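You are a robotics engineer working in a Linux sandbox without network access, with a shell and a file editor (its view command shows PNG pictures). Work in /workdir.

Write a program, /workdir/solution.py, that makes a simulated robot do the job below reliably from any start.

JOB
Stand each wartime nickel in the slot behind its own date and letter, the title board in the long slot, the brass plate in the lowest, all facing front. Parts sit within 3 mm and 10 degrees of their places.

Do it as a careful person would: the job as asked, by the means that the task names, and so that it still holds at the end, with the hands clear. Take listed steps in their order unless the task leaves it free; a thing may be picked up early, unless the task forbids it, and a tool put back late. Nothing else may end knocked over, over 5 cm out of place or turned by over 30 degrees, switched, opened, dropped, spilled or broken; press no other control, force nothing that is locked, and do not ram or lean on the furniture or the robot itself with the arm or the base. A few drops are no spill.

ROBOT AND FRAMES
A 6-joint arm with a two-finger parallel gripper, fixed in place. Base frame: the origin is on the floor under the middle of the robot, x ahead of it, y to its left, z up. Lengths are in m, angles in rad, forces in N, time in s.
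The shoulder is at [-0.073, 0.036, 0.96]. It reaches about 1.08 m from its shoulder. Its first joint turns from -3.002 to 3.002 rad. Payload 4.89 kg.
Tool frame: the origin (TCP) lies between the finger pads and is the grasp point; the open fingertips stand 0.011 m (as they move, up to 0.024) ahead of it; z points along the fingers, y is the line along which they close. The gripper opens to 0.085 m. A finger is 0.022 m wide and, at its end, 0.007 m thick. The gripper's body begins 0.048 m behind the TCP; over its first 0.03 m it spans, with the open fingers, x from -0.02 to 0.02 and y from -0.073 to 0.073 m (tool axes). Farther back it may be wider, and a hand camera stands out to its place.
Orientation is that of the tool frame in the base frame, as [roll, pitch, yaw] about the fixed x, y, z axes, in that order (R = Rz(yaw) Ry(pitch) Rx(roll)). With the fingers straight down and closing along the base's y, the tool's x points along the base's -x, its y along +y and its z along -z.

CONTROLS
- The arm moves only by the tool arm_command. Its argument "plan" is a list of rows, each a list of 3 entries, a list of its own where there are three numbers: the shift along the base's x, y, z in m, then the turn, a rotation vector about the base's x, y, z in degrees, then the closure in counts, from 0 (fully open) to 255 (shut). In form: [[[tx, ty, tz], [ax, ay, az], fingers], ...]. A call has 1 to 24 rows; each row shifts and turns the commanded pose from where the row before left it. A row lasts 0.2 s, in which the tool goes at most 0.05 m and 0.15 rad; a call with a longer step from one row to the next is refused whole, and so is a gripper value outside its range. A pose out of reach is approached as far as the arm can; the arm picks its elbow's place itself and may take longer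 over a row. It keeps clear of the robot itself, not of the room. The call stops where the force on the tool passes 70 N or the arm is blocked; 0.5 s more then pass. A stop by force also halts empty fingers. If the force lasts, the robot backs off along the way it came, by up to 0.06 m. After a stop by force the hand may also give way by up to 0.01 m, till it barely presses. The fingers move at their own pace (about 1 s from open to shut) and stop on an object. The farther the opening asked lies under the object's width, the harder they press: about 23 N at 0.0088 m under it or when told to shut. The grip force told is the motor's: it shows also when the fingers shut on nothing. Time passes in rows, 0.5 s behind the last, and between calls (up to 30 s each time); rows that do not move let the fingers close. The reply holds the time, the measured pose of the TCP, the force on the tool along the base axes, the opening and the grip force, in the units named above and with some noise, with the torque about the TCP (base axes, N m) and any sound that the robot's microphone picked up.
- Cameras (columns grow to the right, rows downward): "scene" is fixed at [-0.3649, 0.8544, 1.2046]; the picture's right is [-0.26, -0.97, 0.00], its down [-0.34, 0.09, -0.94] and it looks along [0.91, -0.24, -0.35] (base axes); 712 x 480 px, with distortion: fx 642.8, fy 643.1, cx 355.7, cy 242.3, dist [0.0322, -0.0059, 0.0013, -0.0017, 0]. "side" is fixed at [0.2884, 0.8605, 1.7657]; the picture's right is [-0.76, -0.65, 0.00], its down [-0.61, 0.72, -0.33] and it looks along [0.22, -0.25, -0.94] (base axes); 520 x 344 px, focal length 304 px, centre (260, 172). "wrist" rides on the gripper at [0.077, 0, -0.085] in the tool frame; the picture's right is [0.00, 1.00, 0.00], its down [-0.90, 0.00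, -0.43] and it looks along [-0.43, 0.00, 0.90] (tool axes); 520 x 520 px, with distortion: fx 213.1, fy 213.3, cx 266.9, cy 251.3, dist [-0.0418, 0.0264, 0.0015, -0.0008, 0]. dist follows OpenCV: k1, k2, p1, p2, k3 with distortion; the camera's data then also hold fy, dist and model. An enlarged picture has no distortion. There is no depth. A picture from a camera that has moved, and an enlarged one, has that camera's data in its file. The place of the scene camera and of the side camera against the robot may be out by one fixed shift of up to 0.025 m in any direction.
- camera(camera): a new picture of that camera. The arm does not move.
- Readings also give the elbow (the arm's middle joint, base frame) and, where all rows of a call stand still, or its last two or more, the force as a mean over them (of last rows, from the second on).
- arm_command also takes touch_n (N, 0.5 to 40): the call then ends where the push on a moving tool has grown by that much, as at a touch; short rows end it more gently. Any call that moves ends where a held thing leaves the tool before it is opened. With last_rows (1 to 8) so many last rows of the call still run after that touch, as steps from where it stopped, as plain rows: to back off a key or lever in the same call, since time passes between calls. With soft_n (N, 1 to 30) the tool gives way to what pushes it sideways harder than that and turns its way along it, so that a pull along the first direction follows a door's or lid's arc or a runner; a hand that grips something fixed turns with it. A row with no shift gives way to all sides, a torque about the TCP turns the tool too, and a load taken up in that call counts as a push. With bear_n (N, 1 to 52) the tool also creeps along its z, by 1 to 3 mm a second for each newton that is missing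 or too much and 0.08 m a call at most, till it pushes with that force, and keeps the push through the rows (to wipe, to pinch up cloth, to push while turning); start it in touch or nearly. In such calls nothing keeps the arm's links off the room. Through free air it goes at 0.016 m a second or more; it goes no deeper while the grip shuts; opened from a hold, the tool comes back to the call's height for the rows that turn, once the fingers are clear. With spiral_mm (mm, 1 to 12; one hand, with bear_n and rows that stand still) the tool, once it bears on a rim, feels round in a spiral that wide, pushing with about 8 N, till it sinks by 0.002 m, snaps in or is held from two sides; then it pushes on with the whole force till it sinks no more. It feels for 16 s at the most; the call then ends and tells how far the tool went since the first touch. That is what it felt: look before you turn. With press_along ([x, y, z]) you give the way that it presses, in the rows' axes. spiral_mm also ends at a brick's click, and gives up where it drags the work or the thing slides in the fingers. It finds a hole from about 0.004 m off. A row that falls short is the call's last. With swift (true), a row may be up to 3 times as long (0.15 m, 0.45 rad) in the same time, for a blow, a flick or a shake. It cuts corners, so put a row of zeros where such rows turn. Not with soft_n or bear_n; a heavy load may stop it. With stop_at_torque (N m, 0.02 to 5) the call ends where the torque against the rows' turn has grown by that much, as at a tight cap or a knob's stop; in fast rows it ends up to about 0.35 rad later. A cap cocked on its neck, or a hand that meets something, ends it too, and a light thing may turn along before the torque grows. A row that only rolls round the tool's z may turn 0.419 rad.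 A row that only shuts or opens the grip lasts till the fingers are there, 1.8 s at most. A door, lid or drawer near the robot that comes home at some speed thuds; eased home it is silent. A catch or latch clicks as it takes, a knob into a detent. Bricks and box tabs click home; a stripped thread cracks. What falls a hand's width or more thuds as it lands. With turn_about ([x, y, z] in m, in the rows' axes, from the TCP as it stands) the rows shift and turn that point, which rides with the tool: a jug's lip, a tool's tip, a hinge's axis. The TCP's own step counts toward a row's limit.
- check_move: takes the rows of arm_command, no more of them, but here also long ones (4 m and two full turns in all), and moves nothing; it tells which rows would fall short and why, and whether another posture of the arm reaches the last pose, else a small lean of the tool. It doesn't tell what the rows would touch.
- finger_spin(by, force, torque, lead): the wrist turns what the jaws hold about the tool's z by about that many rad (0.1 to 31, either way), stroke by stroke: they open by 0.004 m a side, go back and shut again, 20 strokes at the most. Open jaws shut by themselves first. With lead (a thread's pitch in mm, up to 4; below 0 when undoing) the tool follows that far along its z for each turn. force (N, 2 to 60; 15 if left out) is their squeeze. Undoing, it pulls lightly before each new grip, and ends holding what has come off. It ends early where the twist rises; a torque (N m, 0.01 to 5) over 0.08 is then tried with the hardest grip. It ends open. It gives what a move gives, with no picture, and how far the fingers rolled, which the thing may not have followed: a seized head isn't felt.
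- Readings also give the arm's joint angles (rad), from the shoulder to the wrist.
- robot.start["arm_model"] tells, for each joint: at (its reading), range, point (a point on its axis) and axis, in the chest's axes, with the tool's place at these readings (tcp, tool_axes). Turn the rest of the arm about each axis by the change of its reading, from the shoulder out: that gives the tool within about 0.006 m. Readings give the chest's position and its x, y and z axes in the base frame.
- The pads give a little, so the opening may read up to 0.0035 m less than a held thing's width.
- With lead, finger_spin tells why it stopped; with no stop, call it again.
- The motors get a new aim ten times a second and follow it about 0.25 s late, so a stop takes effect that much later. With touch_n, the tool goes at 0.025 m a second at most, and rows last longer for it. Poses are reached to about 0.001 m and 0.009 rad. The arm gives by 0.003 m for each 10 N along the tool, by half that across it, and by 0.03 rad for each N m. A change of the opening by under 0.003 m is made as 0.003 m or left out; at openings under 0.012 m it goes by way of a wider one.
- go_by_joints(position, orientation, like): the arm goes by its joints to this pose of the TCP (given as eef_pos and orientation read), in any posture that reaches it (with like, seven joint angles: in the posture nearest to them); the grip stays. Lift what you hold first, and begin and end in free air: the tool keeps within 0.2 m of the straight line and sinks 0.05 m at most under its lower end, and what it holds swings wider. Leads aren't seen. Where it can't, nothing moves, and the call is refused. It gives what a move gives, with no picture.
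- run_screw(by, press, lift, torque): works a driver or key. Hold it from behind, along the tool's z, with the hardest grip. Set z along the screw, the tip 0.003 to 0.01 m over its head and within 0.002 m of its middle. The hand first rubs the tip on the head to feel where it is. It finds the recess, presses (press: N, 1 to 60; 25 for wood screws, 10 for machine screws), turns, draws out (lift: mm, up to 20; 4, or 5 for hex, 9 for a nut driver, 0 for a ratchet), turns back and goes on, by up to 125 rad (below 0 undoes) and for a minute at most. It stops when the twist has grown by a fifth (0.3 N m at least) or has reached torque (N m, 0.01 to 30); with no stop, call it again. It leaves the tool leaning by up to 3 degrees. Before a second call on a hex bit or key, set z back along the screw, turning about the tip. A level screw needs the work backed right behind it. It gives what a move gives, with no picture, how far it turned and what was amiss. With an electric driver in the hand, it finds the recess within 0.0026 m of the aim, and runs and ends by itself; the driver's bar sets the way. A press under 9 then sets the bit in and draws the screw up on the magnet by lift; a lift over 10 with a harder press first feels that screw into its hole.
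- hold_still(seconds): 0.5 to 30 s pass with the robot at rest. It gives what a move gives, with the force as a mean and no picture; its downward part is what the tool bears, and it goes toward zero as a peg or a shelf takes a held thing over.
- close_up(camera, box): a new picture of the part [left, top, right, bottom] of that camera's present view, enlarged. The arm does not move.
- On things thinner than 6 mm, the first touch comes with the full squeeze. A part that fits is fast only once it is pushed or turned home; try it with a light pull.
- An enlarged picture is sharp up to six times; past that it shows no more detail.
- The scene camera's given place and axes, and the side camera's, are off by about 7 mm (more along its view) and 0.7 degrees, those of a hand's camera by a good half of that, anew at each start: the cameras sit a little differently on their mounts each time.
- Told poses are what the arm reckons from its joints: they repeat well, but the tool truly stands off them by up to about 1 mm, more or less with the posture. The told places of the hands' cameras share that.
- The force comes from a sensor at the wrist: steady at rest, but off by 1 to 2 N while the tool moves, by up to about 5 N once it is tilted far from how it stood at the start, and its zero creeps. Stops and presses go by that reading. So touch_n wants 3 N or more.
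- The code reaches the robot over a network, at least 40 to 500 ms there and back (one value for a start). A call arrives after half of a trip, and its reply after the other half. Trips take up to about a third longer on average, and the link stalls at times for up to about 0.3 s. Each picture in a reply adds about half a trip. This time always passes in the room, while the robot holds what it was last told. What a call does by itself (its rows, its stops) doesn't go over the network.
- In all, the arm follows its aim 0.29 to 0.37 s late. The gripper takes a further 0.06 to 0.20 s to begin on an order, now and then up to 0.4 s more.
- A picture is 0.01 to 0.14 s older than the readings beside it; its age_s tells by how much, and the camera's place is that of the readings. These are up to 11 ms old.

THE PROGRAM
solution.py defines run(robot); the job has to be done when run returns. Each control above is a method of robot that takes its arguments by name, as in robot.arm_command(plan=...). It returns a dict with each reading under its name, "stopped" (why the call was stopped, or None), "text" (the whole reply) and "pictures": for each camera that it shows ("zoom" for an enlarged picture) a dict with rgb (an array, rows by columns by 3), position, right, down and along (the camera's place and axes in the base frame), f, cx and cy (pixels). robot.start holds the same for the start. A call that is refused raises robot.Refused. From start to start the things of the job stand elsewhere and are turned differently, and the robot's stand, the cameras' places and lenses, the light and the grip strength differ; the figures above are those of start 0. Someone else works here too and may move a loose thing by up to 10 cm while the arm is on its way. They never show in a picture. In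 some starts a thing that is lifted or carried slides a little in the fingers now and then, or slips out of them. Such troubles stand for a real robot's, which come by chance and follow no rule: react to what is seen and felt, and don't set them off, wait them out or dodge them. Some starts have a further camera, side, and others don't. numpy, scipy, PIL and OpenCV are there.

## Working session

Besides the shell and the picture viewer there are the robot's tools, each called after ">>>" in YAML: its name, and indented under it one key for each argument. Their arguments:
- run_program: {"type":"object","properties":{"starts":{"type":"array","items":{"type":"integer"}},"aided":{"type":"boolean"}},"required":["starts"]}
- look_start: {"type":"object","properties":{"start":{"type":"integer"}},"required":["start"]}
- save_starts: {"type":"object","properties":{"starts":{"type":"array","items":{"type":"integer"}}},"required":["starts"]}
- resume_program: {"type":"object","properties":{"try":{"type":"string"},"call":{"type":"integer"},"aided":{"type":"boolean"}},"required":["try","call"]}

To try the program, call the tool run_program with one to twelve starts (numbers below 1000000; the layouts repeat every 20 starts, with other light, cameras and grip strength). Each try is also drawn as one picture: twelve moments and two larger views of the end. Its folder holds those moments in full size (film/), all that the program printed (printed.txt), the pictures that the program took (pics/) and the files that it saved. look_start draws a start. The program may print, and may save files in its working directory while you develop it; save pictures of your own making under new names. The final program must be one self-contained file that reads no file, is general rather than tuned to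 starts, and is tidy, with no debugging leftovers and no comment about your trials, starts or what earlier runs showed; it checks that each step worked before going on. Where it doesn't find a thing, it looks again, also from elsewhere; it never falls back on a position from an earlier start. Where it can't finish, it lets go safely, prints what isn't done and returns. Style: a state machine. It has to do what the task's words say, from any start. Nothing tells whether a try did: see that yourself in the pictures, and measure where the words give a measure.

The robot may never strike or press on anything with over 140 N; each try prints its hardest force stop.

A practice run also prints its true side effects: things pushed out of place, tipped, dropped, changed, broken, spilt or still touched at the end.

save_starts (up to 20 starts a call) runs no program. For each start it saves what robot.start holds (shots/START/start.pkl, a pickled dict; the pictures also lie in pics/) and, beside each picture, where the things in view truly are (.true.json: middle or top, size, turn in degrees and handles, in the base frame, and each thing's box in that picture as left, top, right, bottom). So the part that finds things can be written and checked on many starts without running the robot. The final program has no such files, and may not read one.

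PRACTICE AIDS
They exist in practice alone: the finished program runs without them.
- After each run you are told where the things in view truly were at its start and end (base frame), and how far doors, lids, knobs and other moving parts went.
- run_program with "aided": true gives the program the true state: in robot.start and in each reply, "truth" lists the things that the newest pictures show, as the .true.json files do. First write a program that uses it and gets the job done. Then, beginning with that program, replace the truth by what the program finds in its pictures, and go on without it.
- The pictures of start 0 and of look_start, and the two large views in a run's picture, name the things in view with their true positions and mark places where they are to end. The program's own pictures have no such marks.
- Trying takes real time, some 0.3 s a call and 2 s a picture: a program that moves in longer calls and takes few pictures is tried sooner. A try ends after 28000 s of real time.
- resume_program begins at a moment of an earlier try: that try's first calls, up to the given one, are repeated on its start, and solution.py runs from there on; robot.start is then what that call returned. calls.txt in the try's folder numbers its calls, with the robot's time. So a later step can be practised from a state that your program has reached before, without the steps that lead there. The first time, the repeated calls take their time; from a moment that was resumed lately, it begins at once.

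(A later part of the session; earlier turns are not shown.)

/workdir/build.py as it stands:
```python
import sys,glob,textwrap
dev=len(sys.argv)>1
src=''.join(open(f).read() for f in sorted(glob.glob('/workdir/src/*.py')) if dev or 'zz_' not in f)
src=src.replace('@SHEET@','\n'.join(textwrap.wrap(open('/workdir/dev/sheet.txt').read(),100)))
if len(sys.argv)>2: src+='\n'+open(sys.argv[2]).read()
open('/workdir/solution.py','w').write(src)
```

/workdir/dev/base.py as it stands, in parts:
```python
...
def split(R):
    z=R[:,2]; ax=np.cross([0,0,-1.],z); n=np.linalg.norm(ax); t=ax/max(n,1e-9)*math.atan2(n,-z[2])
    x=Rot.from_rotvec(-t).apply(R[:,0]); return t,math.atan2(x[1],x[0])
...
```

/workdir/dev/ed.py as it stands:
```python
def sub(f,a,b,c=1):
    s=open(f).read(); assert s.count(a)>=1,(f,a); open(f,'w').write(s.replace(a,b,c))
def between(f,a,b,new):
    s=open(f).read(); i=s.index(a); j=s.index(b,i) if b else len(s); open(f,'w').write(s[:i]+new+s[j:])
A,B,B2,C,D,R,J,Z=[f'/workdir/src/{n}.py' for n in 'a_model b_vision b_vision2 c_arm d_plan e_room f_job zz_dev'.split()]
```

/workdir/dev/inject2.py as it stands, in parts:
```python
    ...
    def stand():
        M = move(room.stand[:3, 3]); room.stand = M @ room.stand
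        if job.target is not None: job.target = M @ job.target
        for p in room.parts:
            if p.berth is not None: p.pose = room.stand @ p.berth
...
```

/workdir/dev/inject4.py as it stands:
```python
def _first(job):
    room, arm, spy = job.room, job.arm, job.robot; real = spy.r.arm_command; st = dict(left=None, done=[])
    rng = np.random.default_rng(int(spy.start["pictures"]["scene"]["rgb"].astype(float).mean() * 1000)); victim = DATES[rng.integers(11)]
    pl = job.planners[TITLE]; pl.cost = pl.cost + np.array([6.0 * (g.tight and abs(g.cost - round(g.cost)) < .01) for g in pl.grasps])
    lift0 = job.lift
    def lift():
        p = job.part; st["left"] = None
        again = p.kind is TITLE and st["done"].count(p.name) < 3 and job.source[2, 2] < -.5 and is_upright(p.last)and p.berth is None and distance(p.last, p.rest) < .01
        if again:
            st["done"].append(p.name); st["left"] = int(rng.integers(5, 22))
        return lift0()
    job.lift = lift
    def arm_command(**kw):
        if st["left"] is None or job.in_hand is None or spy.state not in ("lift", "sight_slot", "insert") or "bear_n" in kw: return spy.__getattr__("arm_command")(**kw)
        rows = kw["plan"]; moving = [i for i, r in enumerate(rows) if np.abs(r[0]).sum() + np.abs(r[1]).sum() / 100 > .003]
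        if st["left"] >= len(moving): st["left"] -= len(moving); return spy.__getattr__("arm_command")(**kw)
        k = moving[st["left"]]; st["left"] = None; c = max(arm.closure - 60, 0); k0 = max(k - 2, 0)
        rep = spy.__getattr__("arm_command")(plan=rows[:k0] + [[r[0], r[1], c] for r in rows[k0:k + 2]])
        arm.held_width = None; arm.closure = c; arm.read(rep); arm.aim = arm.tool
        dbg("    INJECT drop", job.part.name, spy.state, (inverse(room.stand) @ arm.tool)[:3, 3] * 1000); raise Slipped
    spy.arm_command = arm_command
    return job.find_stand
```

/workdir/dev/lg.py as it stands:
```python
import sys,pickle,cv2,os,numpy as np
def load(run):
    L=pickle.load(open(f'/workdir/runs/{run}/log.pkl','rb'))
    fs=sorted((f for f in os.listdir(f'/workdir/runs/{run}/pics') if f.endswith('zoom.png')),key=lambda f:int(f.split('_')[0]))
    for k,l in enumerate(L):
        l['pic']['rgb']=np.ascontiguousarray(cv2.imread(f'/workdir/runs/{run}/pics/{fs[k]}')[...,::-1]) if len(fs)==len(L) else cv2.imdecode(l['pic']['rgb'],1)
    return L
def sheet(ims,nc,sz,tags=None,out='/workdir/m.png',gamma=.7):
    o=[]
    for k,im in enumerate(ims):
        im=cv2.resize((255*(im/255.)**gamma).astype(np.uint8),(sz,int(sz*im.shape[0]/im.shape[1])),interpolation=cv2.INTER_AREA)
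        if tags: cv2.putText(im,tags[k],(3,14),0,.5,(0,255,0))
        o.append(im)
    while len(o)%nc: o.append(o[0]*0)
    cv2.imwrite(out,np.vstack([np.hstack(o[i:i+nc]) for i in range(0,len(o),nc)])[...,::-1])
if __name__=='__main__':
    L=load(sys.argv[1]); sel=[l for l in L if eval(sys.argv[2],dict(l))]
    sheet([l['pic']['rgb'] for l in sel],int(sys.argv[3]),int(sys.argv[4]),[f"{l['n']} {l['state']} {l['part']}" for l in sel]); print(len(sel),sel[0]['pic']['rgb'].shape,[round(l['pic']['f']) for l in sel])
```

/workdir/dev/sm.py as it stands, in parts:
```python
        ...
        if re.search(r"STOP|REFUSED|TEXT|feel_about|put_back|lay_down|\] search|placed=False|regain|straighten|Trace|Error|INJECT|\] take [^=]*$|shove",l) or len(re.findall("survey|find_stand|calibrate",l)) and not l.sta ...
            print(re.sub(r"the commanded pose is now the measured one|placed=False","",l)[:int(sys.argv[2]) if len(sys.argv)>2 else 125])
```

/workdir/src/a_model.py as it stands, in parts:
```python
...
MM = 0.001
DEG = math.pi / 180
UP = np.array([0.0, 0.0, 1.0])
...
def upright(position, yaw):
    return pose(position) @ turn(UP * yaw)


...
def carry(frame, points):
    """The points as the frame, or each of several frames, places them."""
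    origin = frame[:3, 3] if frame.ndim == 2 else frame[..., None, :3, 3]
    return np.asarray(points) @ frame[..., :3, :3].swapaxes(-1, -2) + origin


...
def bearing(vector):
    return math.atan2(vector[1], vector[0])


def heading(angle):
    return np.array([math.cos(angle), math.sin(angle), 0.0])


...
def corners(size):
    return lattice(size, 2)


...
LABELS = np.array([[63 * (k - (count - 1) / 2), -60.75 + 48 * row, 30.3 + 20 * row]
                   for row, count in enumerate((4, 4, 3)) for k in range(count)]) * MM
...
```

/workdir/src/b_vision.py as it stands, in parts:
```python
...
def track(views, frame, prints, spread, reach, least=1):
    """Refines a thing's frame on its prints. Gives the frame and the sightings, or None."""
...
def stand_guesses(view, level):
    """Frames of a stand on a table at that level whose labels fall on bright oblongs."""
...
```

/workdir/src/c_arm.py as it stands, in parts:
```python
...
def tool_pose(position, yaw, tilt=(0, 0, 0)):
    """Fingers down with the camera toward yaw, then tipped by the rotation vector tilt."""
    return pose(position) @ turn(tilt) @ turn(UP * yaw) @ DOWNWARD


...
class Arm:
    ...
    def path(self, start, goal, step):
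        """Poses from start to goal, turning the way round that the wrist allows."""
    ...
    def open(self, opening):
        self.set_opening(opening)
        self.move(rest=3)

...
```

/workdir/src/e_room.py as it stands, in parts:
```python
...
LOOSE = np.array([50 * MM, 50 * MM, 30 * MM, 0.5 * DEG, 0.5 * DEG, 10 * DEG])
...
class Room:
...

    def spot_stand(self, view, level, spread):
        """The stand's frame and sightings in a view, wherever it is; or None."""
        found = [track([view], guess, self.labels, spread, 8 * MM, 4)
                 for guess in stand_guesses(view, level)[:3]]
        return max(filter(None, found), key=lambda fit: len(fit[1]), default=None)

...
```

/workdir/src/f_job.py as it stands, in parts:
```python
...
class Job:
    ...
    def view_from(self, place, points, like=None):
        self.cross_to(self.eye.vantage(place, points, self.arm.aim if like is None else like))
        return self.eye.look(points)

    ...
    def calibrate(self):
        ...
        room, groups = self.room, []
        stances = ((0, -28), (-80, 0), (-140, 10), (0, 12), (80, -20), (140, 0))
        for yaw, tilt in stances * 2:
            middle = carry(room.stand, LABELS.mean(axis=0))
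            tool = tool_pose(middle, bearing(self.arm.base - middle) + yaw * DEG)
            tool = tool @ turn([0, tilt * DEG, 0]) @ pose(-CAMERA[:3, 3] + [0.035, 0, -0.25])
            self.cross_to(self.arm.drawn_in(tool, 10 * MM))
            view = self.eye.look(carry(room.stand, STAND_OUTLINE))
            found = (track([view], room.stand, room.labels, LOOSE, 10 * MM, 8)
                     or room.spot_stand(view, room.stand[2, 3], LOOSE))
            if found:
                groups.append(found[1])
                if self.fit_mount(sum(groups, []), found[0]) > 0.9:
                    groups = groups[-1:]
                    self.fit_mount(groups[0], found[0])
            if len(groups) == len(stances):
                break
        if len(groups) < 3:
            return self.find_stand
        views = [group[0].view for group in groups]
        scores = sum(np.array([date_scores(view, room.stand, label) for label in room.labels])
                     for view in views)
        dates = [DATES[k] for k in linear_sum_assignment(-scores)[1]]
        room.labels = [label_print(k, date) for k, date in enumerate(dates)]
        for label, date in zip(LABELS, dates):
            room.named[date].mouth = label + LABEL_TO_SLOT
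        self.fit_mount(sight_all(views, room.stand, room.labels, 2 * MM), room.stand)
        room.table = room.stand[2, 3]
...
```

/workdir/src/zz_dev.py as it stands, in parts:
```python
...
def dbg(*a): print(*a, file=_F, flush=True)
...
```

View /workdir/m.png

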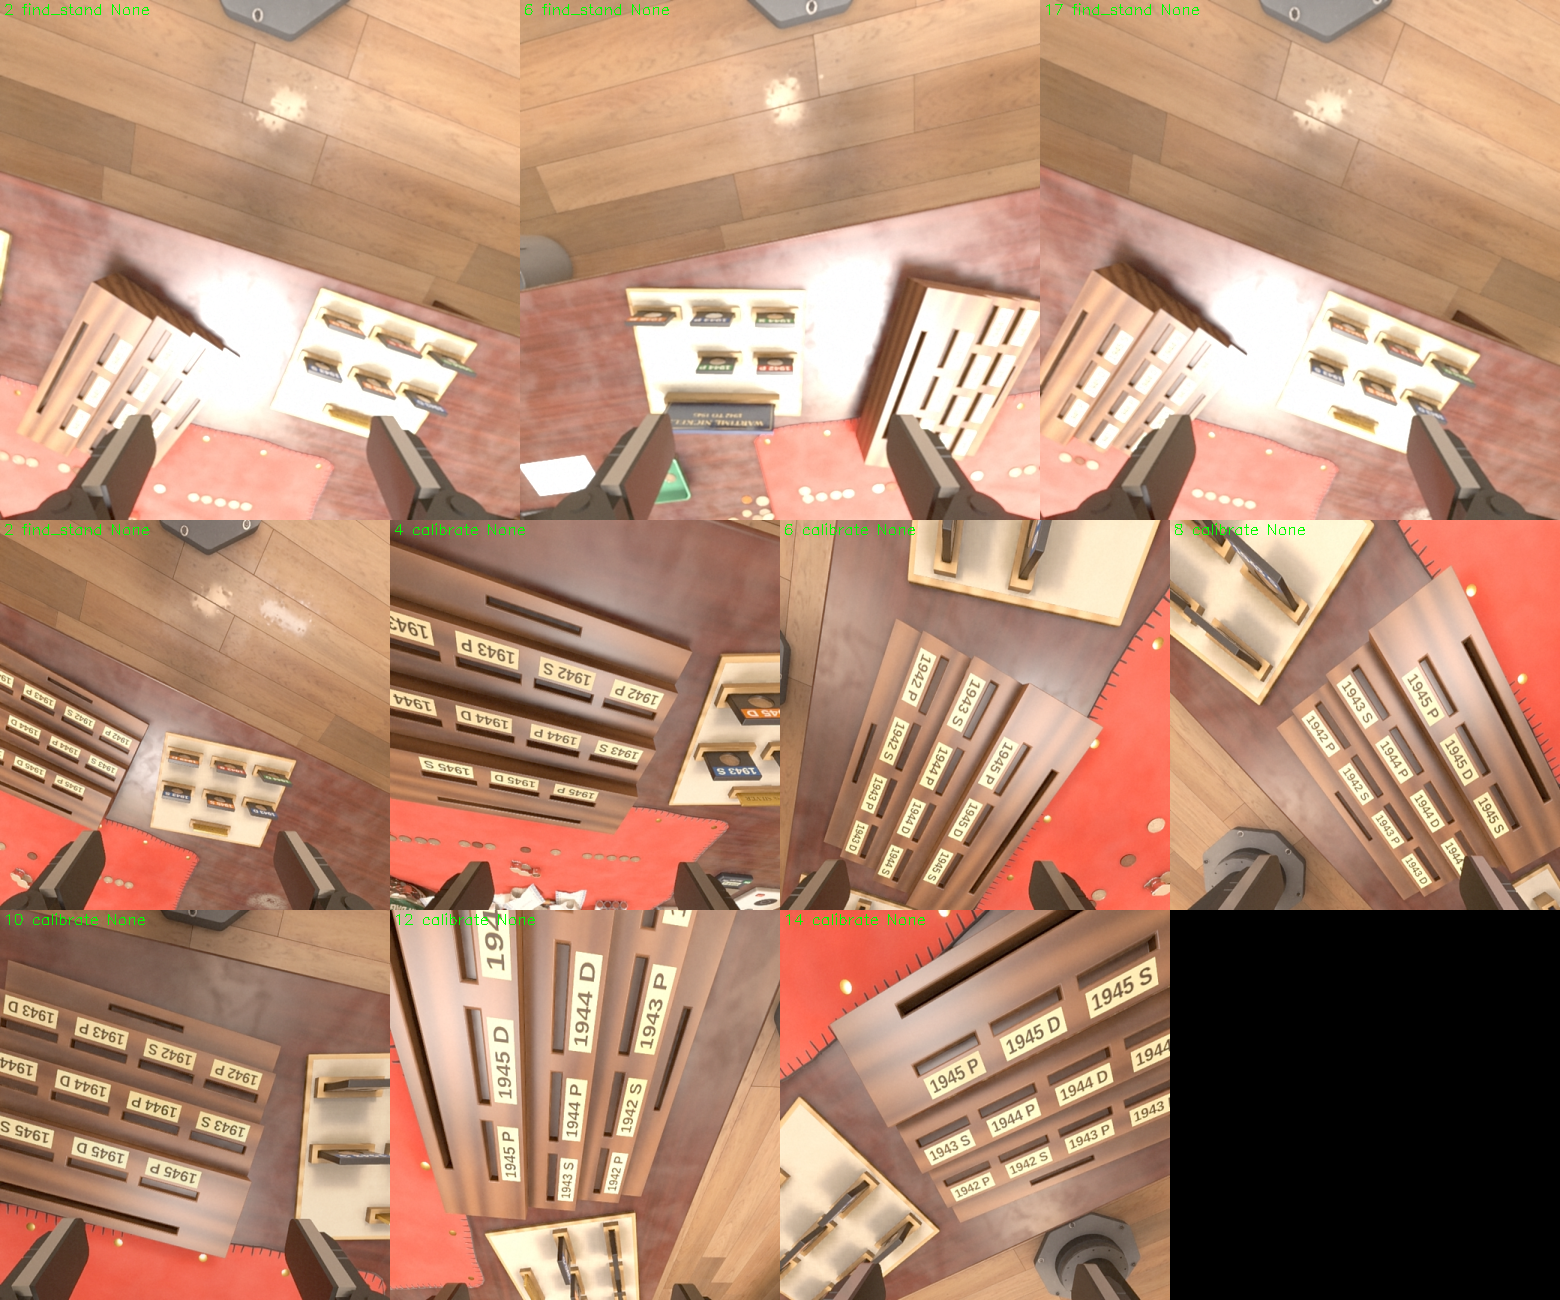

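```bash
cd /workdir && python3 - <<'E'
import sys; sys.path[:0]=['/workdir','/workdir/dev']
from lg import *
L=load('020_start126'); ims=[]
for n,(x,y) in ((2,(30,290)),(6,(370,280)),(17,(0,280)),(21,(370,240))):
    im=[l for l in L if l['n']==n][0]['pic']['rgb'][y:y+150,x:x+150]; ims.append(im)
ims+= [np.clip((im.astype(float)-200)*4.6,0,255).astype(np.uint8) for im in ims]
sheet([cv2.resize(i,(600,600),interpolation=cv2.INTER_CUBIC) for i in ims],4,380,gamma=1)
E
ls shots | tr '\n' ' '; ls runs/020_start126/pics | head -5
```

```text
0 1 10 11 12 13 14 15 16 17 18 19 2 3 4 5 6 7 8 9 000_scene.json
000_scene.png
000_side.json
000_side.png
000_wrist.json
```

View /workdir/m.png

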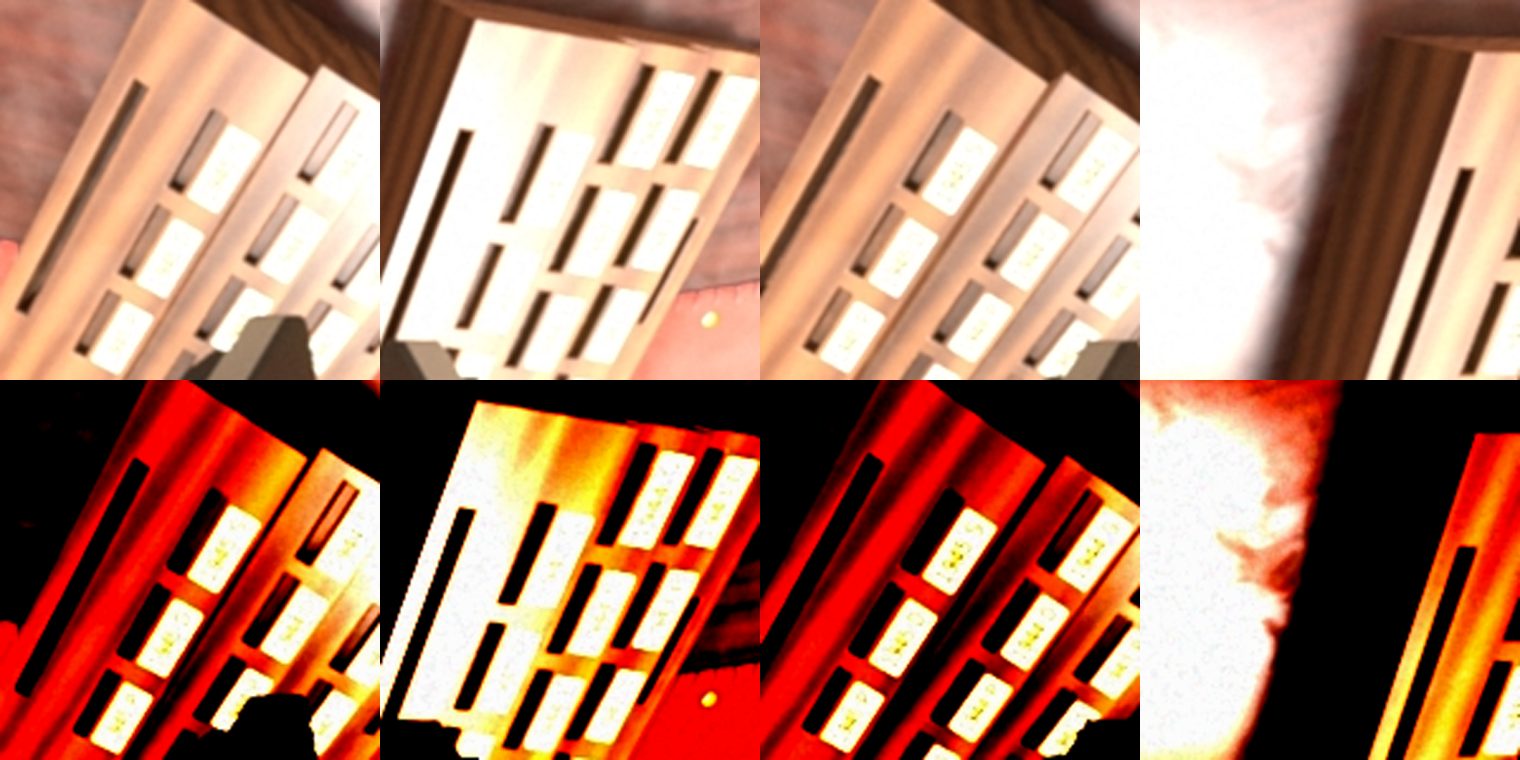

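>>> save_starts:
  starts: [126,146,166,186,206,140,141,142,143,144,145,147,148,149,150,151,152,153,154,155]

```text
shots/126: start.pkl, pics/000_scene.true.json, pics/000_wrist.true.json, pics/000_side.true.json
shots/146: start.pkl, pics/000_scene.true.json, pics/000_wrist.true.json, pics/000_side.true.json
shots/166: start.pkl, pics/000_scene.true.json, pics/000_wrist.true.json, pics/000_side.true.json
shots/186: start.pkl, pics/000_scene.true.json, pics/000_wrist.true.json, pics/000_side.true.json
shots/206: start.pkl, pics/000_scene.true.json, pics/000_wrist.true.json, pics/000_side.true.json
shots/140: start.pkl, pics/000_scene.true.json, pics/000_wrist.true.json, pics/000_side.true.json
shots/141: start.pkl, pics/000_scene.true.json, pics/000_wrist.true.json, pics/000_side.true.json
shots/142: start.pkl, pics/000_scene.true.json, pics/000_wrist.true.json, pics/000_side.true.json
shots/143: start.pkl, pics/000_scene.true.json, pics/000_wrist.true.json, pics/000_side.true.json
shots/144: start.pkl, pics/000_scene.true.json, pics/000_wrist.true.json, pics/000_side.true.json
shots/145: start.pkl, pics/000_scene.true.json, pics/000_wrist.true.json, pics/000_side.true.json
shots/147: start.pkl, pics/000_scene.true.json, pics/000_wrist.true.json, pics/000_side.true.json
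shots/148: start.pkl, pics/000_scene.true.json, pics/000_wrist.true.json, pics/000_side.true.json
shots/149: start.pkl, pics/000_scene.true.json, pics/000_wrist.true.json, pics/000_side.true.json
shots/150: start.pkl, pics/000_scene.true.json, pics/000_wrist.true.json, pics/000_side.true.json
shots/151: start.pkl, pics/000_scene.true.json, pics/000_wrist.true.json, pics/000_side.true.json
shots/152: start.pkl, pics/000_scene.true.json, pics/000_wrist.true.json, pics/000_side.true.json
shots/153: start.pkl, pics/000_scene.true.json, pics/000_wrist.true.json, pics/000_side.true.json
shots/154: start.pkl, pics/000_scene.true.json, pics/000_wrist.true.json, pics/000_side.true.json
shots/155: start.pkl, pics/000_scene.true.json, pics/000_wrist.true.json, pics/000_side.true.json
```

```bash
cd /workdir && cat > dev/expo.py <<'E'
import sys,glob,cv2,numpy as np,json,os
sys.path[:0]=['/workdir/dev']
from lg import sheet
rows=[]
for d in glob.glob('/workdir/shots/*')+glob.glob('/workdir/runs/*_start*'):
    s=int(d.split('/')[-1].split('start')[-1])
    if any(r[0]==s for r in rows) or not os.path.exists(d+'/pics/000_wrist.png'): continue
    w=cv2.imread(d+'/pics/000_wrist.png'); c=cv2.imread(d+'/pics/000_scene.png')
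    rows.append((s,w.mean(),(w.min(2)>245).mean(),c.mean(),(c.min(2)>245).mean(),d))
rows.sort(key=lambda r:-r[int(sys.argv[1])])
for r in rows[:12]+rows[-5:]: print(r[0],*(f"{v:.3f}" for v in r[1:5]))
print(len(rows),np.percentile([r[1] for r in rows],[0,10,50,90,100]).round())
sel=rows[:8]+rows[-4:]
sheet([np.vstack([cv2.resize(cv2.imread(r[5]+'/pics/000_scene.png'),(520,350)),cv2.imread(r[5]+'/pics/000_wrist.png')[100:450]])[...,::-1] for r in sel],6,260,[str(r[0]) for r in sel],gamma=1)
E
python3 dev/expo.py 4
```

```text
126 143.511 0.057 113.097 0.027
15 105.139 0.004 106.782 0.020
36 86.551 0.000 116.047 0.011
145 74.675 0.000 121.256 0.006
124 79.033 0.000 125.327 0.004
151 112.605 0.011 108.000 0.004
39 107.587 0.004 107.815 0.004
12 94.548 0.000 109.368 0.002
154 100.308 0.002 110.179 0.002
133 85.234 0.003 96.910 0.000
37 85.889 0.000 121.173 0.000
166 89.593 0.002 92.496 0.000
46 72.190 0.000 87.698 0.000
122 79.852 0.000 94.798 0.000
108 100.695 0.008 98.183 0.000
40 88.500 0.000 91.933 0.000
62 74.909 0.000 91.000 0.000
96 [ 60.  74.  83. 100. 144.]
```

View /workdir/m.png

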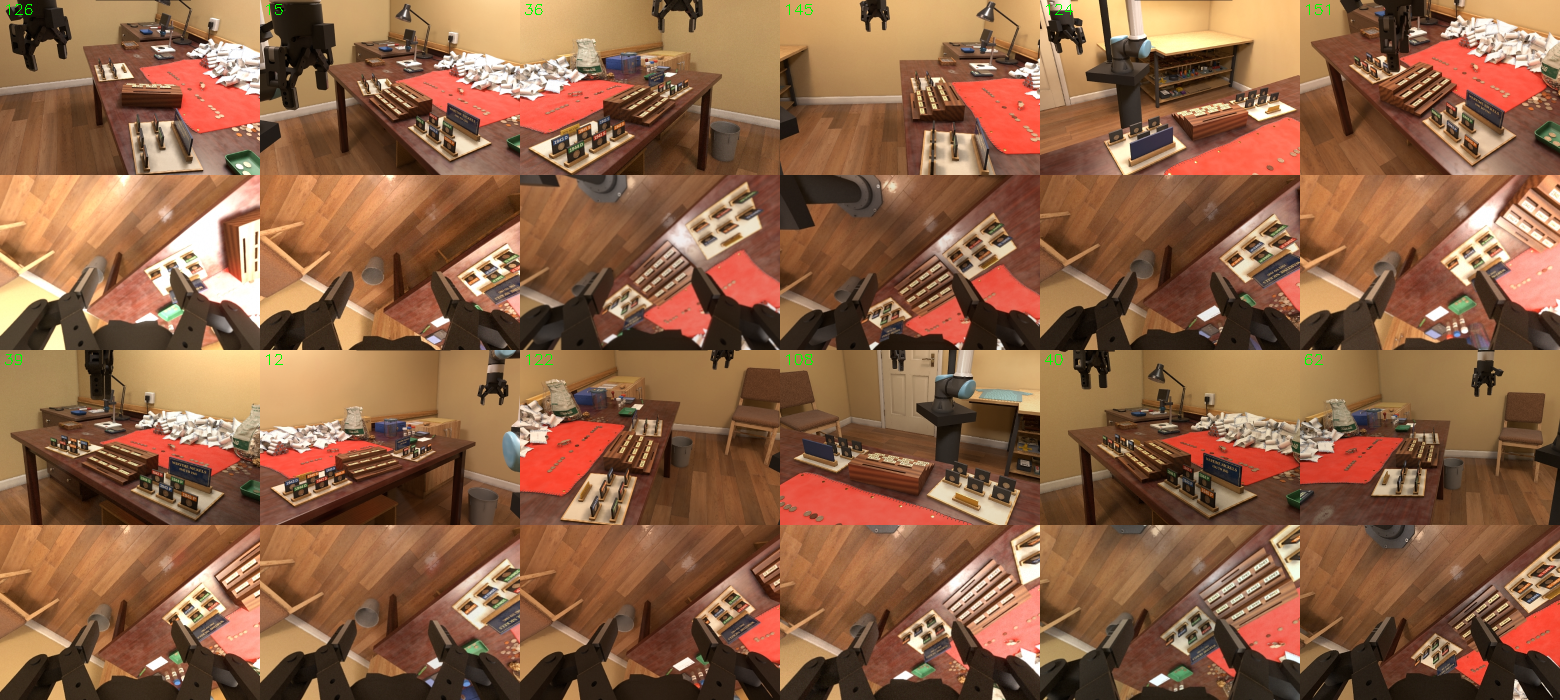

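```bash
cd /workdir && for s in 120 127 122; do echo == $s; grep -v "^    outline" runs/020_start$s/dev.txt | sed -n '/take title/,$p' | grep -v "choose\|brass\|sight_part\|lose" | head -22 | cut -c1-170 | sed 's/the commanded pose is now the measured one//'; done
```

```text
== 120
[324-336 t655 c0.1] take title board F cost=0.0 z=[-0.1  0.  -1. ] tilt=8 spare=20 w=0.006
   TEXT 338 heard: thud
    INJECT drop title board sight_slot [196.7  83.6 260.1]
[337-338 t659 c0.0] sight_slot title board  err[-0.5 -1.4  0.2] yaw-0.2 tilt0/0 [513.6 666.4 760.2] -49.18
    noted title board placed=False seen0 at[703.3 492.9 779.2] up-1.00 err[-0.4 -0.8  0.6] yaw0.1 tilt89/90
[338-354 t688 c5.3] search title board 
   STOP 361 take stopped in row 3: the held thing left the tool;  [686.6 503.4 795.2] [3.1, 4.0, 9.6]
[354-363 t719 c0.9] take title board 
    noted title board placed=False seen0 at[690.2 483.8 778.2] up-0.98 err[-0.4 -0.7  0.8] yaw0.1 tilt102/101
[363-373 t744 c2.9] search title board 
    push 12N gap 7.4 at[0.9 1.2 7.4] rot[0.7 0.  0.3] [-1.2, -0.1, 10.6] [0.0, -0.16, 0.01]
    push 12N gap 7.5 at[1.  1.2 7.5] rot[ 0.1 -0.  -0.1] [-0.3, -0.5, 11.0] [-0.09, -0.15, 0.03]
    push 19N gap 6.9 at[ 0.1 -4.2  7. ] rot[ 0.6  0.4 -0.1] [-1.1, -0.4, 18.2] [0.02, -0.14, 0.01]
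    push 12N gap -1.1 at[ 0.5  0.6 -1.1] rot[-0.7  0.1  0.3] [0.7, -2.2, 12.0] [0.14, -0.01, 0.0]
    noted title board placed=False seen0 at[690.1 483.8 778.1] up-0.98 err[-0.6 -0.8  0.9] yaw0.0 tilt102/101
[429-437 t868 c3.7] search title board 
    noted title board placed=False seen0 at[690.5 484.  778.1] up-0.98 err[-0.3 -0.9  0.5] yaw0.1 tilt101/101
[437-445 t885 c3.8] search title board 
    noted title board placed=False seen0 at[690.4 484.1 778.1] up-0.98 err[-0.5 -0.8  0.5] yaw-0.1 tilt101/101
[445-453 t903 c2.8] search title board 
    noted title board placed=False seen0 at[690.4 484.2 778.3] up-0.98 err[-0.5 -0.6  0.4] yaw0.0 tilt100/101
[453-461 t922 c2.9] search title board 
== 127
[300-304 t611 c0.1] take title board F cost=0.0 z=[ 0.  0. -1.] tilt=0 spare=141 w=0.006
   TEXT 306 heard: thud
    INJECT drop title board sight_slot [244.2  24.9 254.5]
[305-306 t615 c0.1] sight_slot title board  err[-1.2 -1.8  1. ] yaw0.6 tilt0/0 [475.9 595.4 761. ] -41.43
    noted title board placed=False seen12 at[724.5 457.3 778.7] up0.94 err[-0.9  0.4 -3. ] yaw-0.0 tilt111/111
[306-314 t630 c2.6] search title board 
    push 12N gap -1.2 at[-0.2  1.  -1.2] rot[0.  0.  0.2] [-1.2, 0.3, 10.3] [0.02, -0.1, 0.01]
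    noted title board placed=False seen12 at[724.5 457.2 779.2] up0.94 err[-0.8 -0.  -3.2] yaw-0.0 tilt110/111
[347-356 t728 c2.9] search title board 
   STOP 365 take stopped in row 3: the held thing left the tool;  [706.7 470.7 800.4] [-0.9, -1.4, 1.0]
[356-367 t760 c1.0] take title board 
    noted title board placed=False seen12 at[723.2 451.3 780.3] up0.92 err[-0.3 -0.3 -2.8] yaw-0.1 tilt113/113
[367-376 t778 c2.6] search title board 
    noted title board placed=False seen12 at[723.1 451.5 780.2] up0.92 err[-0.5 -0.2 -2.7] yaw-0.1 tilt112/113
[376-384 t795 c2.6] search title board 
    noted title board placed=False seen12 at[723.2 451.4 780.2] up0.92 err[-0.3 -0.2 -2.7] yaw-0.1 tilt112/113
[384-393 t818 c3.2] search title board 
    noted title board placed=False seen12 at[723.3 451.4 780.1] up0.92 err[-0.3 -0.2 -2.6] yaw-0.1 tilt112/113
[393-401 t837 c3.6] search title board 
    noted 1942 P placed=True seen1 [-1.1 -0.1 -2.9] [-0.6  0.6  0.1] err[-2.3 -1.5 -2.5] yaw0.7 tilt1/0
    noted 1942 S placed=True seen1 [-0.7 -0.1 -2.7] [-0.6  0.3  0.1] err[-0.5 -1.2 -2.3] yaw0.7 tilt1/0
    noted 1943 P placed=True seen1 [ 0.4 -0.2 -2.4] [-0.4 -0.2 -0.1] err[-0.1 -1.5 -2. ] yaw0.5 tilt1/0
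== 122
[308-318 t624 c0.1] take title board F cost=0.0 z=[ 0.1  0.  -1. ] tilt=7 spare=26 w=0.0059
   TEXT 320 heard: thud
    INJECT drop title board sight_slot [ 40.   55.8 264.6]
[319-320 t630 c0.1] sight_slot title board  err[-0.6 -0.4  0.3] yaw-0.1 tilt0/0 [533.3 633.  760.3] -42.10
   TEXT 321 heard: thud, thud
[320-551 t1147 c76.2] search title board 
[551-779 t1680 c74.5] search title board 
[779-986 t2110 c66.6] search title board 
    push 12N gap -0.6 at[ 0.6  0.1 -0.6] rot[-0.2  0.4  0. ] [-2.1, -1.4, 12.9] [0.12, -0.22, -0.05]
    noted 1942 P placed=True seen1 [-0.9 -0.1 -2.9] [-0.2  0.4  0.2] err[-1.3  0.3 -2.5] yaw0.1 tilt0/0
    noted 1942 S placed=True seen1 [-0.6 -0.1 -2.7] [-0.2  0.1  0.1] err[-1.  -0.1 -2.2] yaw0.0 tilt0/0
    noted 1943 P placed=True seen1 [ 0.6 -0.2 -2.8] [-0.2 -0.2 -0.2] err[-0.5  0.3 -2.2] yaw-0.2 tilt0/0
    noted 1943 D placed=False seen1 at[570.7 533.9 805.7] up-0.12 err[-0.8  0.4 -0.4] yaw-0.1 tilt7/7
    noted 1943 D placed=False seen1 at[570.6 533.8 805.7] up-0.12 err[-0.8  0.3 -0.3] yaw-0.1 tilt7/7
    noted 1943 S placed=True seen1 [ 0.3 -0.  -0.6] [-0.5 -0.  -0. ] err[-1.3 -0.4 -0.2] yaw-0.1 tilt1/0
    noted 1944 P placed=True seen1 [ 0.  -0.  -0.6] [-0.4  0.  -0. ] err[-0.9 -0.1 -0.3] yaw-0.1 tilt0/0
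    noted 1944 D placed=True seen1 [ 0.4  0.  -0.5] [-0.3 -0.2  0.1] err[-0.6 -0.4 -0. ] yaw-0.0 tilt0/0
    noted 1944 S placed=True seen1 [ 0.5 -0.  -0.7] [-0.3  0.2  0. ] err[-0.4  0.6 -0.2] yaw-0.1 tilt0/0
    noted 1945 P placed=True seen1 [ 0.5  0.  -0.3] [-0.4  0.1 -0.1] err[-0.4 -0.4  0. ] yaw-0.1 tilt1/0
    noted 1945 D placed=True seen1 [ 0.6  0.  -0.4] [-0.3  0.   0. ] err[-1.  0.  0.] yaw-0.1 tilt0/0
    noted 1945 S placed=True seen1 [ 0.5  0.  -0.4] [-0.4  0.3  0.1] err[-0.4  0.3  0. ] yaw-0.0 tilt1/0
[1024-1032 t2212 c0.0] straighten 1943 D 
```

```bash
cd /workdir && grep -v "^    outline" runs/020_start135/dev.txt | grep -n -m1 -B8 -A28 "STOP\|placed=False" | grep -v "choose\|sight_part" | cut -c1-170 | sed 's/the commanded pose is now the measured one//'
```

```text
46-[179-190 t372 c0.1] take 1943 P F cost=0.0 z=[ 0.  0. -1.] tilt=2 spare=191 w=0.0063
47-[191-194 t384 c0.2] sight_slot 1943 P  err[-1.3 -1.1  0.5] yaw0.3 tilt0/0 [549.4 483.2 760.5] -45.74
48-    push 12N gap -0.4 at[ 0.2  0.6 -0.4] rot[ 0.   0.  -0.5] [-1.5, 0.4, 11.6] [-0.12, -0.15, 0.01]
49-[194-200 t405 c0.1] insert 1943 P 
50-    noted 1943 P placed=True seen1 [ 0.  -0.3 -1. ] [-1.   0.2 -0. ] err[-0.4 -0.2 -0.7] yaw0.3 tilt1/0
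51-[203-205 t413 c0.3] verify 1943 P 
53-[207-215 t433 c0.1] take 1943 D F cost=0.0 z=[ 0.  0. -1.] tilt=1 spare=108 w=0.0063
54:   STOP 217 sight_slot stopped in row 9: the held thing left the tool;  [336.1 721.7 949.5] [-0.9, 0.1, -0.4]
55-   TEXT 217 heard: thud
56-[216-217 t436 c0.0] sight_slot 1943 D  err[-1.  -1.1  0.5] yaw0.3 tilt0/0 [549.6 483.  760.5] -45.68
57-[217-217 t436 c0.0] lose 1943 D 
59-    noted 1943 D placed=False seen4 at[336.8 765.6 777.8] up0.98 err[-0.3  0.5 -1.2] yaw0.4 tilt102/106
60-[217-225 t450 c2.0] search 1943 D 
62-[225-233 t476 c1.6] take 1943 D C cost=9.5 z=[ 0.  1. -0.] tilt=12 spare=58 w=0.0502
63-[234-234 t478 c1.4] sight_slot 1943 D  err[-1.  -1.1  0.5] yaw0.3 tilt0/0 [549.6 483.  760.5] -45.68
64-[234-241 t503 c0.0] lay_down 1943 D 
65-    noted 1943 D placed=False seen4 at[341.5 602.9 780. ] up1.00 err[-0.7  0.1  1.6] yaw0.5 tilt87/90
66-[241-250 t525 c2.0] search 1943 D 
68-[250-255 t550 c1.4] take 1943 D C cost=8.8 z=[ 0.   0.9 -0.5] tilt=27 spare=186 w=0.0502
69-[256-258 t557 c0.3] sight_slot 1943 D  err[-1.3 -1.   0.5] yaw0.3 tilt0/0 [549.5 483.3 760.5] -45.70
70-    push 7N gap 0.6 at[ 0.5 -0.4  0.7] rot[ 0.4 -0.  -0.4] [-0.1, 0.6, 8.2] [-0.11, 0.0, 0.02]
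71-[258-267 t578 c0.1] insert 1943 D 
72-    noted 1943 D placed=True seen1 [-0.3 -0.6 -0.5] [-0.6  0.3 -0.3] err[-0.7 -0.1 -1. ] yaw0.2 tilt1/0
73-[270-272 t586 c0.4] verify 1943 D 
75-[274-285 t611 c0.1] take 1943 S F cost=0.0 z=[ 0.  0. -1.] tilt=2 spare=196 w=0.0063
76-[286-288 t616 c0.2] sight_slot 1943 S  err[-1.3 -1.1  0.7] yaw0.4 tilt0/0 [549.4 483.3 760.7] -45.63
77-    push 12N gap -0.7 at[ 0.2  0.5 -0.7] rot[ 0.1 -0.5  0.4] [-0.3, 0.2, 12.6] [-0.2, -0.06, -0.01]
78-[288-293 t630 c0.0] insert 1943 S 
79-    noted 1943 S placed=True seen1 [-0.3 -0.4 -1.2] [-1.  -0.2  0.2] err[-0.4 -0.3 -0.4] yaw-0.5 tilt1/0
80-[296-298 t638 c0.2] verify 1943 S 
82-[300-312 t662 c0.1] take 1944 P F cost=0.0 z=[ 0.  0. -1.] tilt=1 spare=138 w=0.0063
```

```bash
cd /workdir && grep -v "^    outline" runs/020_start135/dev.txt | sed -n '/take title/,$p' | grep -v "choose\|sight_part\|lose" | head -12 | cut -c1-170 | sed 's/the commanded pose is now the measured one//'; for s in 124 125 128 129 132 133; do echo == $s; grep -E "take title|INJECT|STOP|noted title" runs/020_start$s/dev.txt | cut -c1-125 | sed 's/the commanded pose is now the measured one//;s/title board//;s/err.*tilt/tilt/;s/placed=//'; done
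```

```text
[734-739 t1623 c0.1] take title board F cost=0.0 z=[ 0.  0. -1.] tilt=0 spare=72 w=0.0059
    INJECT drop title board sight_slot [311.3  96.3 220.3]
[740-741 t1626 c0.1] sight_slot title board  err[-1.2 -1.1  0.4] yaw0.3 tilt0/0 [549.4 483.2 760.4] -45.72
    noted title board placed=False seen6 at[835.  325.9 809.2] up0.01 err[-0.7 -0.7 -0.8] yaw0.5 tilt0/0
[741-750 t1649 c0.6] search title board 
[750-763 t1676 c0.1] take title board F cost=0.0 z=[ 0.  0. -1.] tilt=0 spare=74 w=0.0059
   TEXT 765 heard: thud
    INJECT drop title board sight_slot [211.5  82.3 255.9]
[764-765 t1681 c0.1] sight_slot title board  err[-1.2 -1.1  0.4] yaw0.3 tilt0/0 [549.4 483.2 760.4] -45.72
    noted title board placed=False seen6 at[832.9 327.3 809.4] up0.01 err[-1.  -0.5 -0.6] yaw-0.4 tilt0/0
[765-782 t1718 c1.7] search title board 
[782-791 t1741 c0.1] take title board F cost=0.0 z=[ 0.  0. -1.] tilt=0 spare=74 w=0.0059
== 124
[411-416 t802 c0.1] take  F cost=0.0 z=[ 0.  0. -1.] tilt=0 spare=74 w=0.006
    INJECT drop  sight_slot [295.5 114.  254.4]
    noted  False seen5 at[759.8 463.2 810.4] up0.04 tilt2/0
[426-437 t845 c0.1] take  F cost=0.0 z=[ 0.  0. -1.] tilt=2 spare=68 w=0.006
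    INJECT drop  sight_slot [167.8  89.2 256.5]
    noted  False seen5 at[708.8 508.7 830.5] up-0.01 tilt1/0
[447-459 t889 c0.1] take  F cost=0.0 z=[ 0.  0. -1.] tilt=1 spare=92 w=0.006
    noted  True seen3 [-0.4 -0.6 -0.3] [ 0.1 -0.   0.1] tilt0/0
   STOP 505 insert stopped in row 13: the held thing left the tool;  [417.7 562.5 8
    noted  True seen3 [-0.4 -0.3 -0.3] [ 0.7 -0.1 -0. ] tilt1/0
== 125
   STOP 301 sight_slot stopped in row 11: the held thing left the tool;  [327.  714
   STOP 400 lay_down stopped in row 24: the held thing left the tool;  [639.3 346. 
[476-481 t1242 c0.1] take  F cost=0.0 z=[ 0.  0. -1.] tilt=0 spare=121 w=0.0061
    INJECT drop  sight_slot [-21.   51.  256.4]
    noted  False seen0 at[600.8 678.9 801.4] up-0.91 tilt83/83
[500-511 t1312 c0.9] take  C cost=6.6 z=[-0.7 -0.7 -0. ] tilt=22 spare=154 w=0.0857
    noted  False seen3 [-0.5 -0.2 38.4] [-127.3    0.  -127.2] tilt90/90
    noted  False seen4 [-0.8  0.1 38.3] [-127.4    0.1 -127. ] tilt90/90
[556-566 t1464 c0.1] take  F cost=0.0 z=[-0.7  0.  -0.7] tilt=45 spare=133 w=0.0061
    noted  True seen3 [ 0.2 -0.6 -0.3] [ 0.1 -0.   0. ] tilt0/0
    noted  True seen3 [ 0.  -0.1  0.2] [ 0.3 -0.1 -0. ] tilt0/0
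== 128
[285-297 t661 c0.1] take  F cost=0.0 z=[ 0.  0. -1.] tilt=0 spare=54 w=0.0061
    INJECT drop  insert [-12.9  57.8 254. ]
    noted  False seen0 at[615.4 709.2 809.1] up-0.83 tilt90/90
[318-325 t734 c0.9] take  C cost=6.6 z=[-0.8 -0.6 -0. ] tilt=18 spare=112 w=0.0847
    noted  False seen3 [-1.1 -4.  38.5] [-125.8    3.2 -125.8] tilt90/90
    noted  False seen5 [-1.  -3.8 39.3] [-125.9    3.4 -125.9] tilt90/90
[400-409 t913 c0.1] take  F cost=0.0 z=[-0.7  0.  -0.7] tilt=44 spare=43 w=0.0061
    noted  True seen3 [ 0.3 -0.5 -0.1] [ 0.1 -0.   0.1] tilt0/0
    noted  True seen3 [ 0.2 -0.2 -0.4] [ 0.5 -0.1  0. ] tilt0/0
== 129
[291-299 t609 c0.1] take  F cost=0.0 z=[ 0.  0. -1.] tilt=0 spare=163 w=0.0061
    INJECT drop  sight_slot [307.1  55.6 255. ]
    noted  False seen3 at[730.  345.8 810.5] up-0.04 tilt2/0
[309-314 t648 c0.1] take  F cost=0.0 z=[ 0.  0. -1.] tilt=2 spare=171 w=0.0061
    INJECT drop  insert [ -7.9  69.  255.7]
    noted  False seen11 at[563.4 623.5 808.5] up0.84 tilt90/90
[334-343 t716 c0.9] take  C cost=6.6 z=[-0.3  1.  -0. ] tilt=17 spare=50 w=0.0848
    noted  False seen9 at[621.9 269.2 780.9] up1.00 tilt89/90
[359-366 t786 c1.3] take  C cost=6.6 z=[-0.7  0.7 -0. ] tilt=45 spare=433 w=0.0853
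    noted  False seen3 [ 4.7 -0.4 33.7] [  1.8 -90.   -1.3] tilt90/90
    noted  False seen5 [ 4.8 -3.5 37.9] [  2.3 -90.   -1.6] tilt90/90
[398-405 t872 c0.1] take  F cost=0.0 z=[-0.7  0.  -0.7] tilt=45 spare=138 w=0.0061
    noted  True seen3 [ 0.3 -0.5 -0.2] [0.2 0.  0.1] tilt0/0
    noted  True seen3 [ 0.2 -0.3 -0.8] [ 0.6 -0.   0. ] tilt0/0
== 132
[311-317 t643 c0.1] take  F cost=0.0 z=[ 0.  0. -1.] tilt=0 spare=77 w=0.0061
    INJECT drop  sight_slot [203.7  82.3 254.5]
    noted  False seen6 at[732.2 491.3 828.5] up0.01 tilt1/0
[387-396 t823 c0.1] take  F cost=0.0 z=[ 0.  0. -1.] tilt=0 spare=77 w=0.0061
    noted  True seen3 [ 0.4 -0.6 -0.3] [ 0.1 -0.  -0. ] tilt0/0
    noted  True seen3 [ 0.4 -0.2 -0.4] [ 0.7 -0.   0. ] tilt0/0
== 133
[312-320 t667 c0.1] take  F cost=0.0 z=[ 0.  0. -1.] tilt=0 spare=147 w=0.0059
    INJECT drop  sight_slot [-95.9 230.6 258.4]
    noted  False seen0 at[672.8 333.1 783.8] up-0.99 tilt100/99
[330-344 t722 c0.9] take  C cost=7.2 z=[ 0.6 -0.8  0. ] tilt=36 spare=231 w=0.0851
    noted  False seen0 at[673.9 339.5 784.2] up-0.99 tilt98/99
[387-401 t852 c1.3] take  C cost=6.6 z=[ 0.6 -0.8  0. ] tilt=36 spare=221 w=0.0858
    noted  False seen3 at[528.4 437.4 896.9] up0.05 tilt90/90
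    noted  False seen5 at[529.4 434.7 892.4] up0.07 tilt90/90
[418-427 t906 c0.1] take  F cost=0.0 z=[ 0.7  0.  -0.7] tilt=45 spare=469 w=0.0059
    noted  True seen3 [-0.2 -0.2 -0.3] [-0.3 -0.  -0. ] tilt1/1
    noted  True seen3 [-0.3 -0.2 -0.3] [ 0.  -0.1 -0.1] tilt1/1
```

```bash
cd /workdir && grep -v "^    outline" runs/020_start135/dev.txt | sed -n '/^\[782-791/,$p' | grep -v "choose\|sight_part\|lose" | head -5 | cut -c1-150; python3 - <<'E'
import sys; sys.path[:0]=['dev']
from ed import *
sub(J,"""            found = (track([view], room.stand, room.labels, LOOSE, 10 * MM, 8)
                     or room.spot_stand(view, room.stand[2, 3], LOOSE))
""","""            found = room.spot_stand(view, room.stand[2, 3], LOOSE, [room.stand])
""")
sub(J,"""            if len(groups) == len(stances):
                break
        if len(groups) < 3:
            return self.find_stand
""","""            complete = len({s.lettering for group in groups for s in group}) == len(LABELS)
            if complete and len(groups) >= len(stances):
                break
        if not complete or len(groups) < 3:
            return self.find_stand
""")
sub(R,'''    def spot_stand(self, view, level, spread):
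        """The stand's frame and sightings in a view, wherever it is; or None."""
        found = [track([view], guess, self.labels, spread, 8 * MM, 4)
                 for guess in stand_guesses(view, level)[:3]]
''','''    def spot_stand(self, view, level, spread, likely=()):
        """The stand's frame and sightings in a view, wherever it is; or None."""
        found = [track([view], guess, self.labels, spread, 8 * MM, 4)
                 for guess in (*likely, *stand_guesses(view, level)[:3])]
''')
open('dev/seed.py','w').write('''
def _first(job):
    room, arm, spy = job.room, job.arm, job.robot
    t = [t for t in spy.start["truth"] if "stand" in t["name"]][0]
    F = upright(np.array(t["centre"]) - [0, 0, .035], t["yaw"] * DEG)
    def probe():
        angle = bearing(F[:3, 3] - arm.base); spot = arm.base * [1, 1, 0] + heading(angle) * 0.78 + UP * room.table
        for back, up, lean, size in ((0.1, .42, 0, .45), (0.1, .42, 0, .25), (0.25, .35, .5, .45), (0.25, .35, .5, .3), (.3, .28, .6, .4), (.2, .28, .5, .35), (0, .33, .3, .35)):
            area = carry(upright(spot, angle), corners([size, size, 0]))
            v = job.view_from(spot - back * heading(angle) + up * UP, area, tool_pose(spot, angle + math.pi, np.cross(heading(angle), UP) * lean))
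            f = room.spot_stand(v, room.table, LOOSE); dbg("   probe", back, up, lean, size, f and len(f[1]), len(stand_guesses(v, room.table)))
        room.stand = F
        return job.calibrate
    return probe
''')
E
python3 build.py dev dev/seed.py
```

```text
[782-791 t1741 c0.1] take title board F cost=0.0 z=[ 0.  0. -1.] tilt=0 spare=74 w=0.0059
[792-794 t1747 c0.3] sight_slot title board  err[-1.3 -0.8  0.5] yaw0.4 tilt0/0 [549.5 483.4 760.5] -45.64
    INJECT drop title board insert [-14.7  60.9 255.1]
[794-795 t1749 c0.0] insert title board 
[795-1026 t2266 c70.9] search title board 
```

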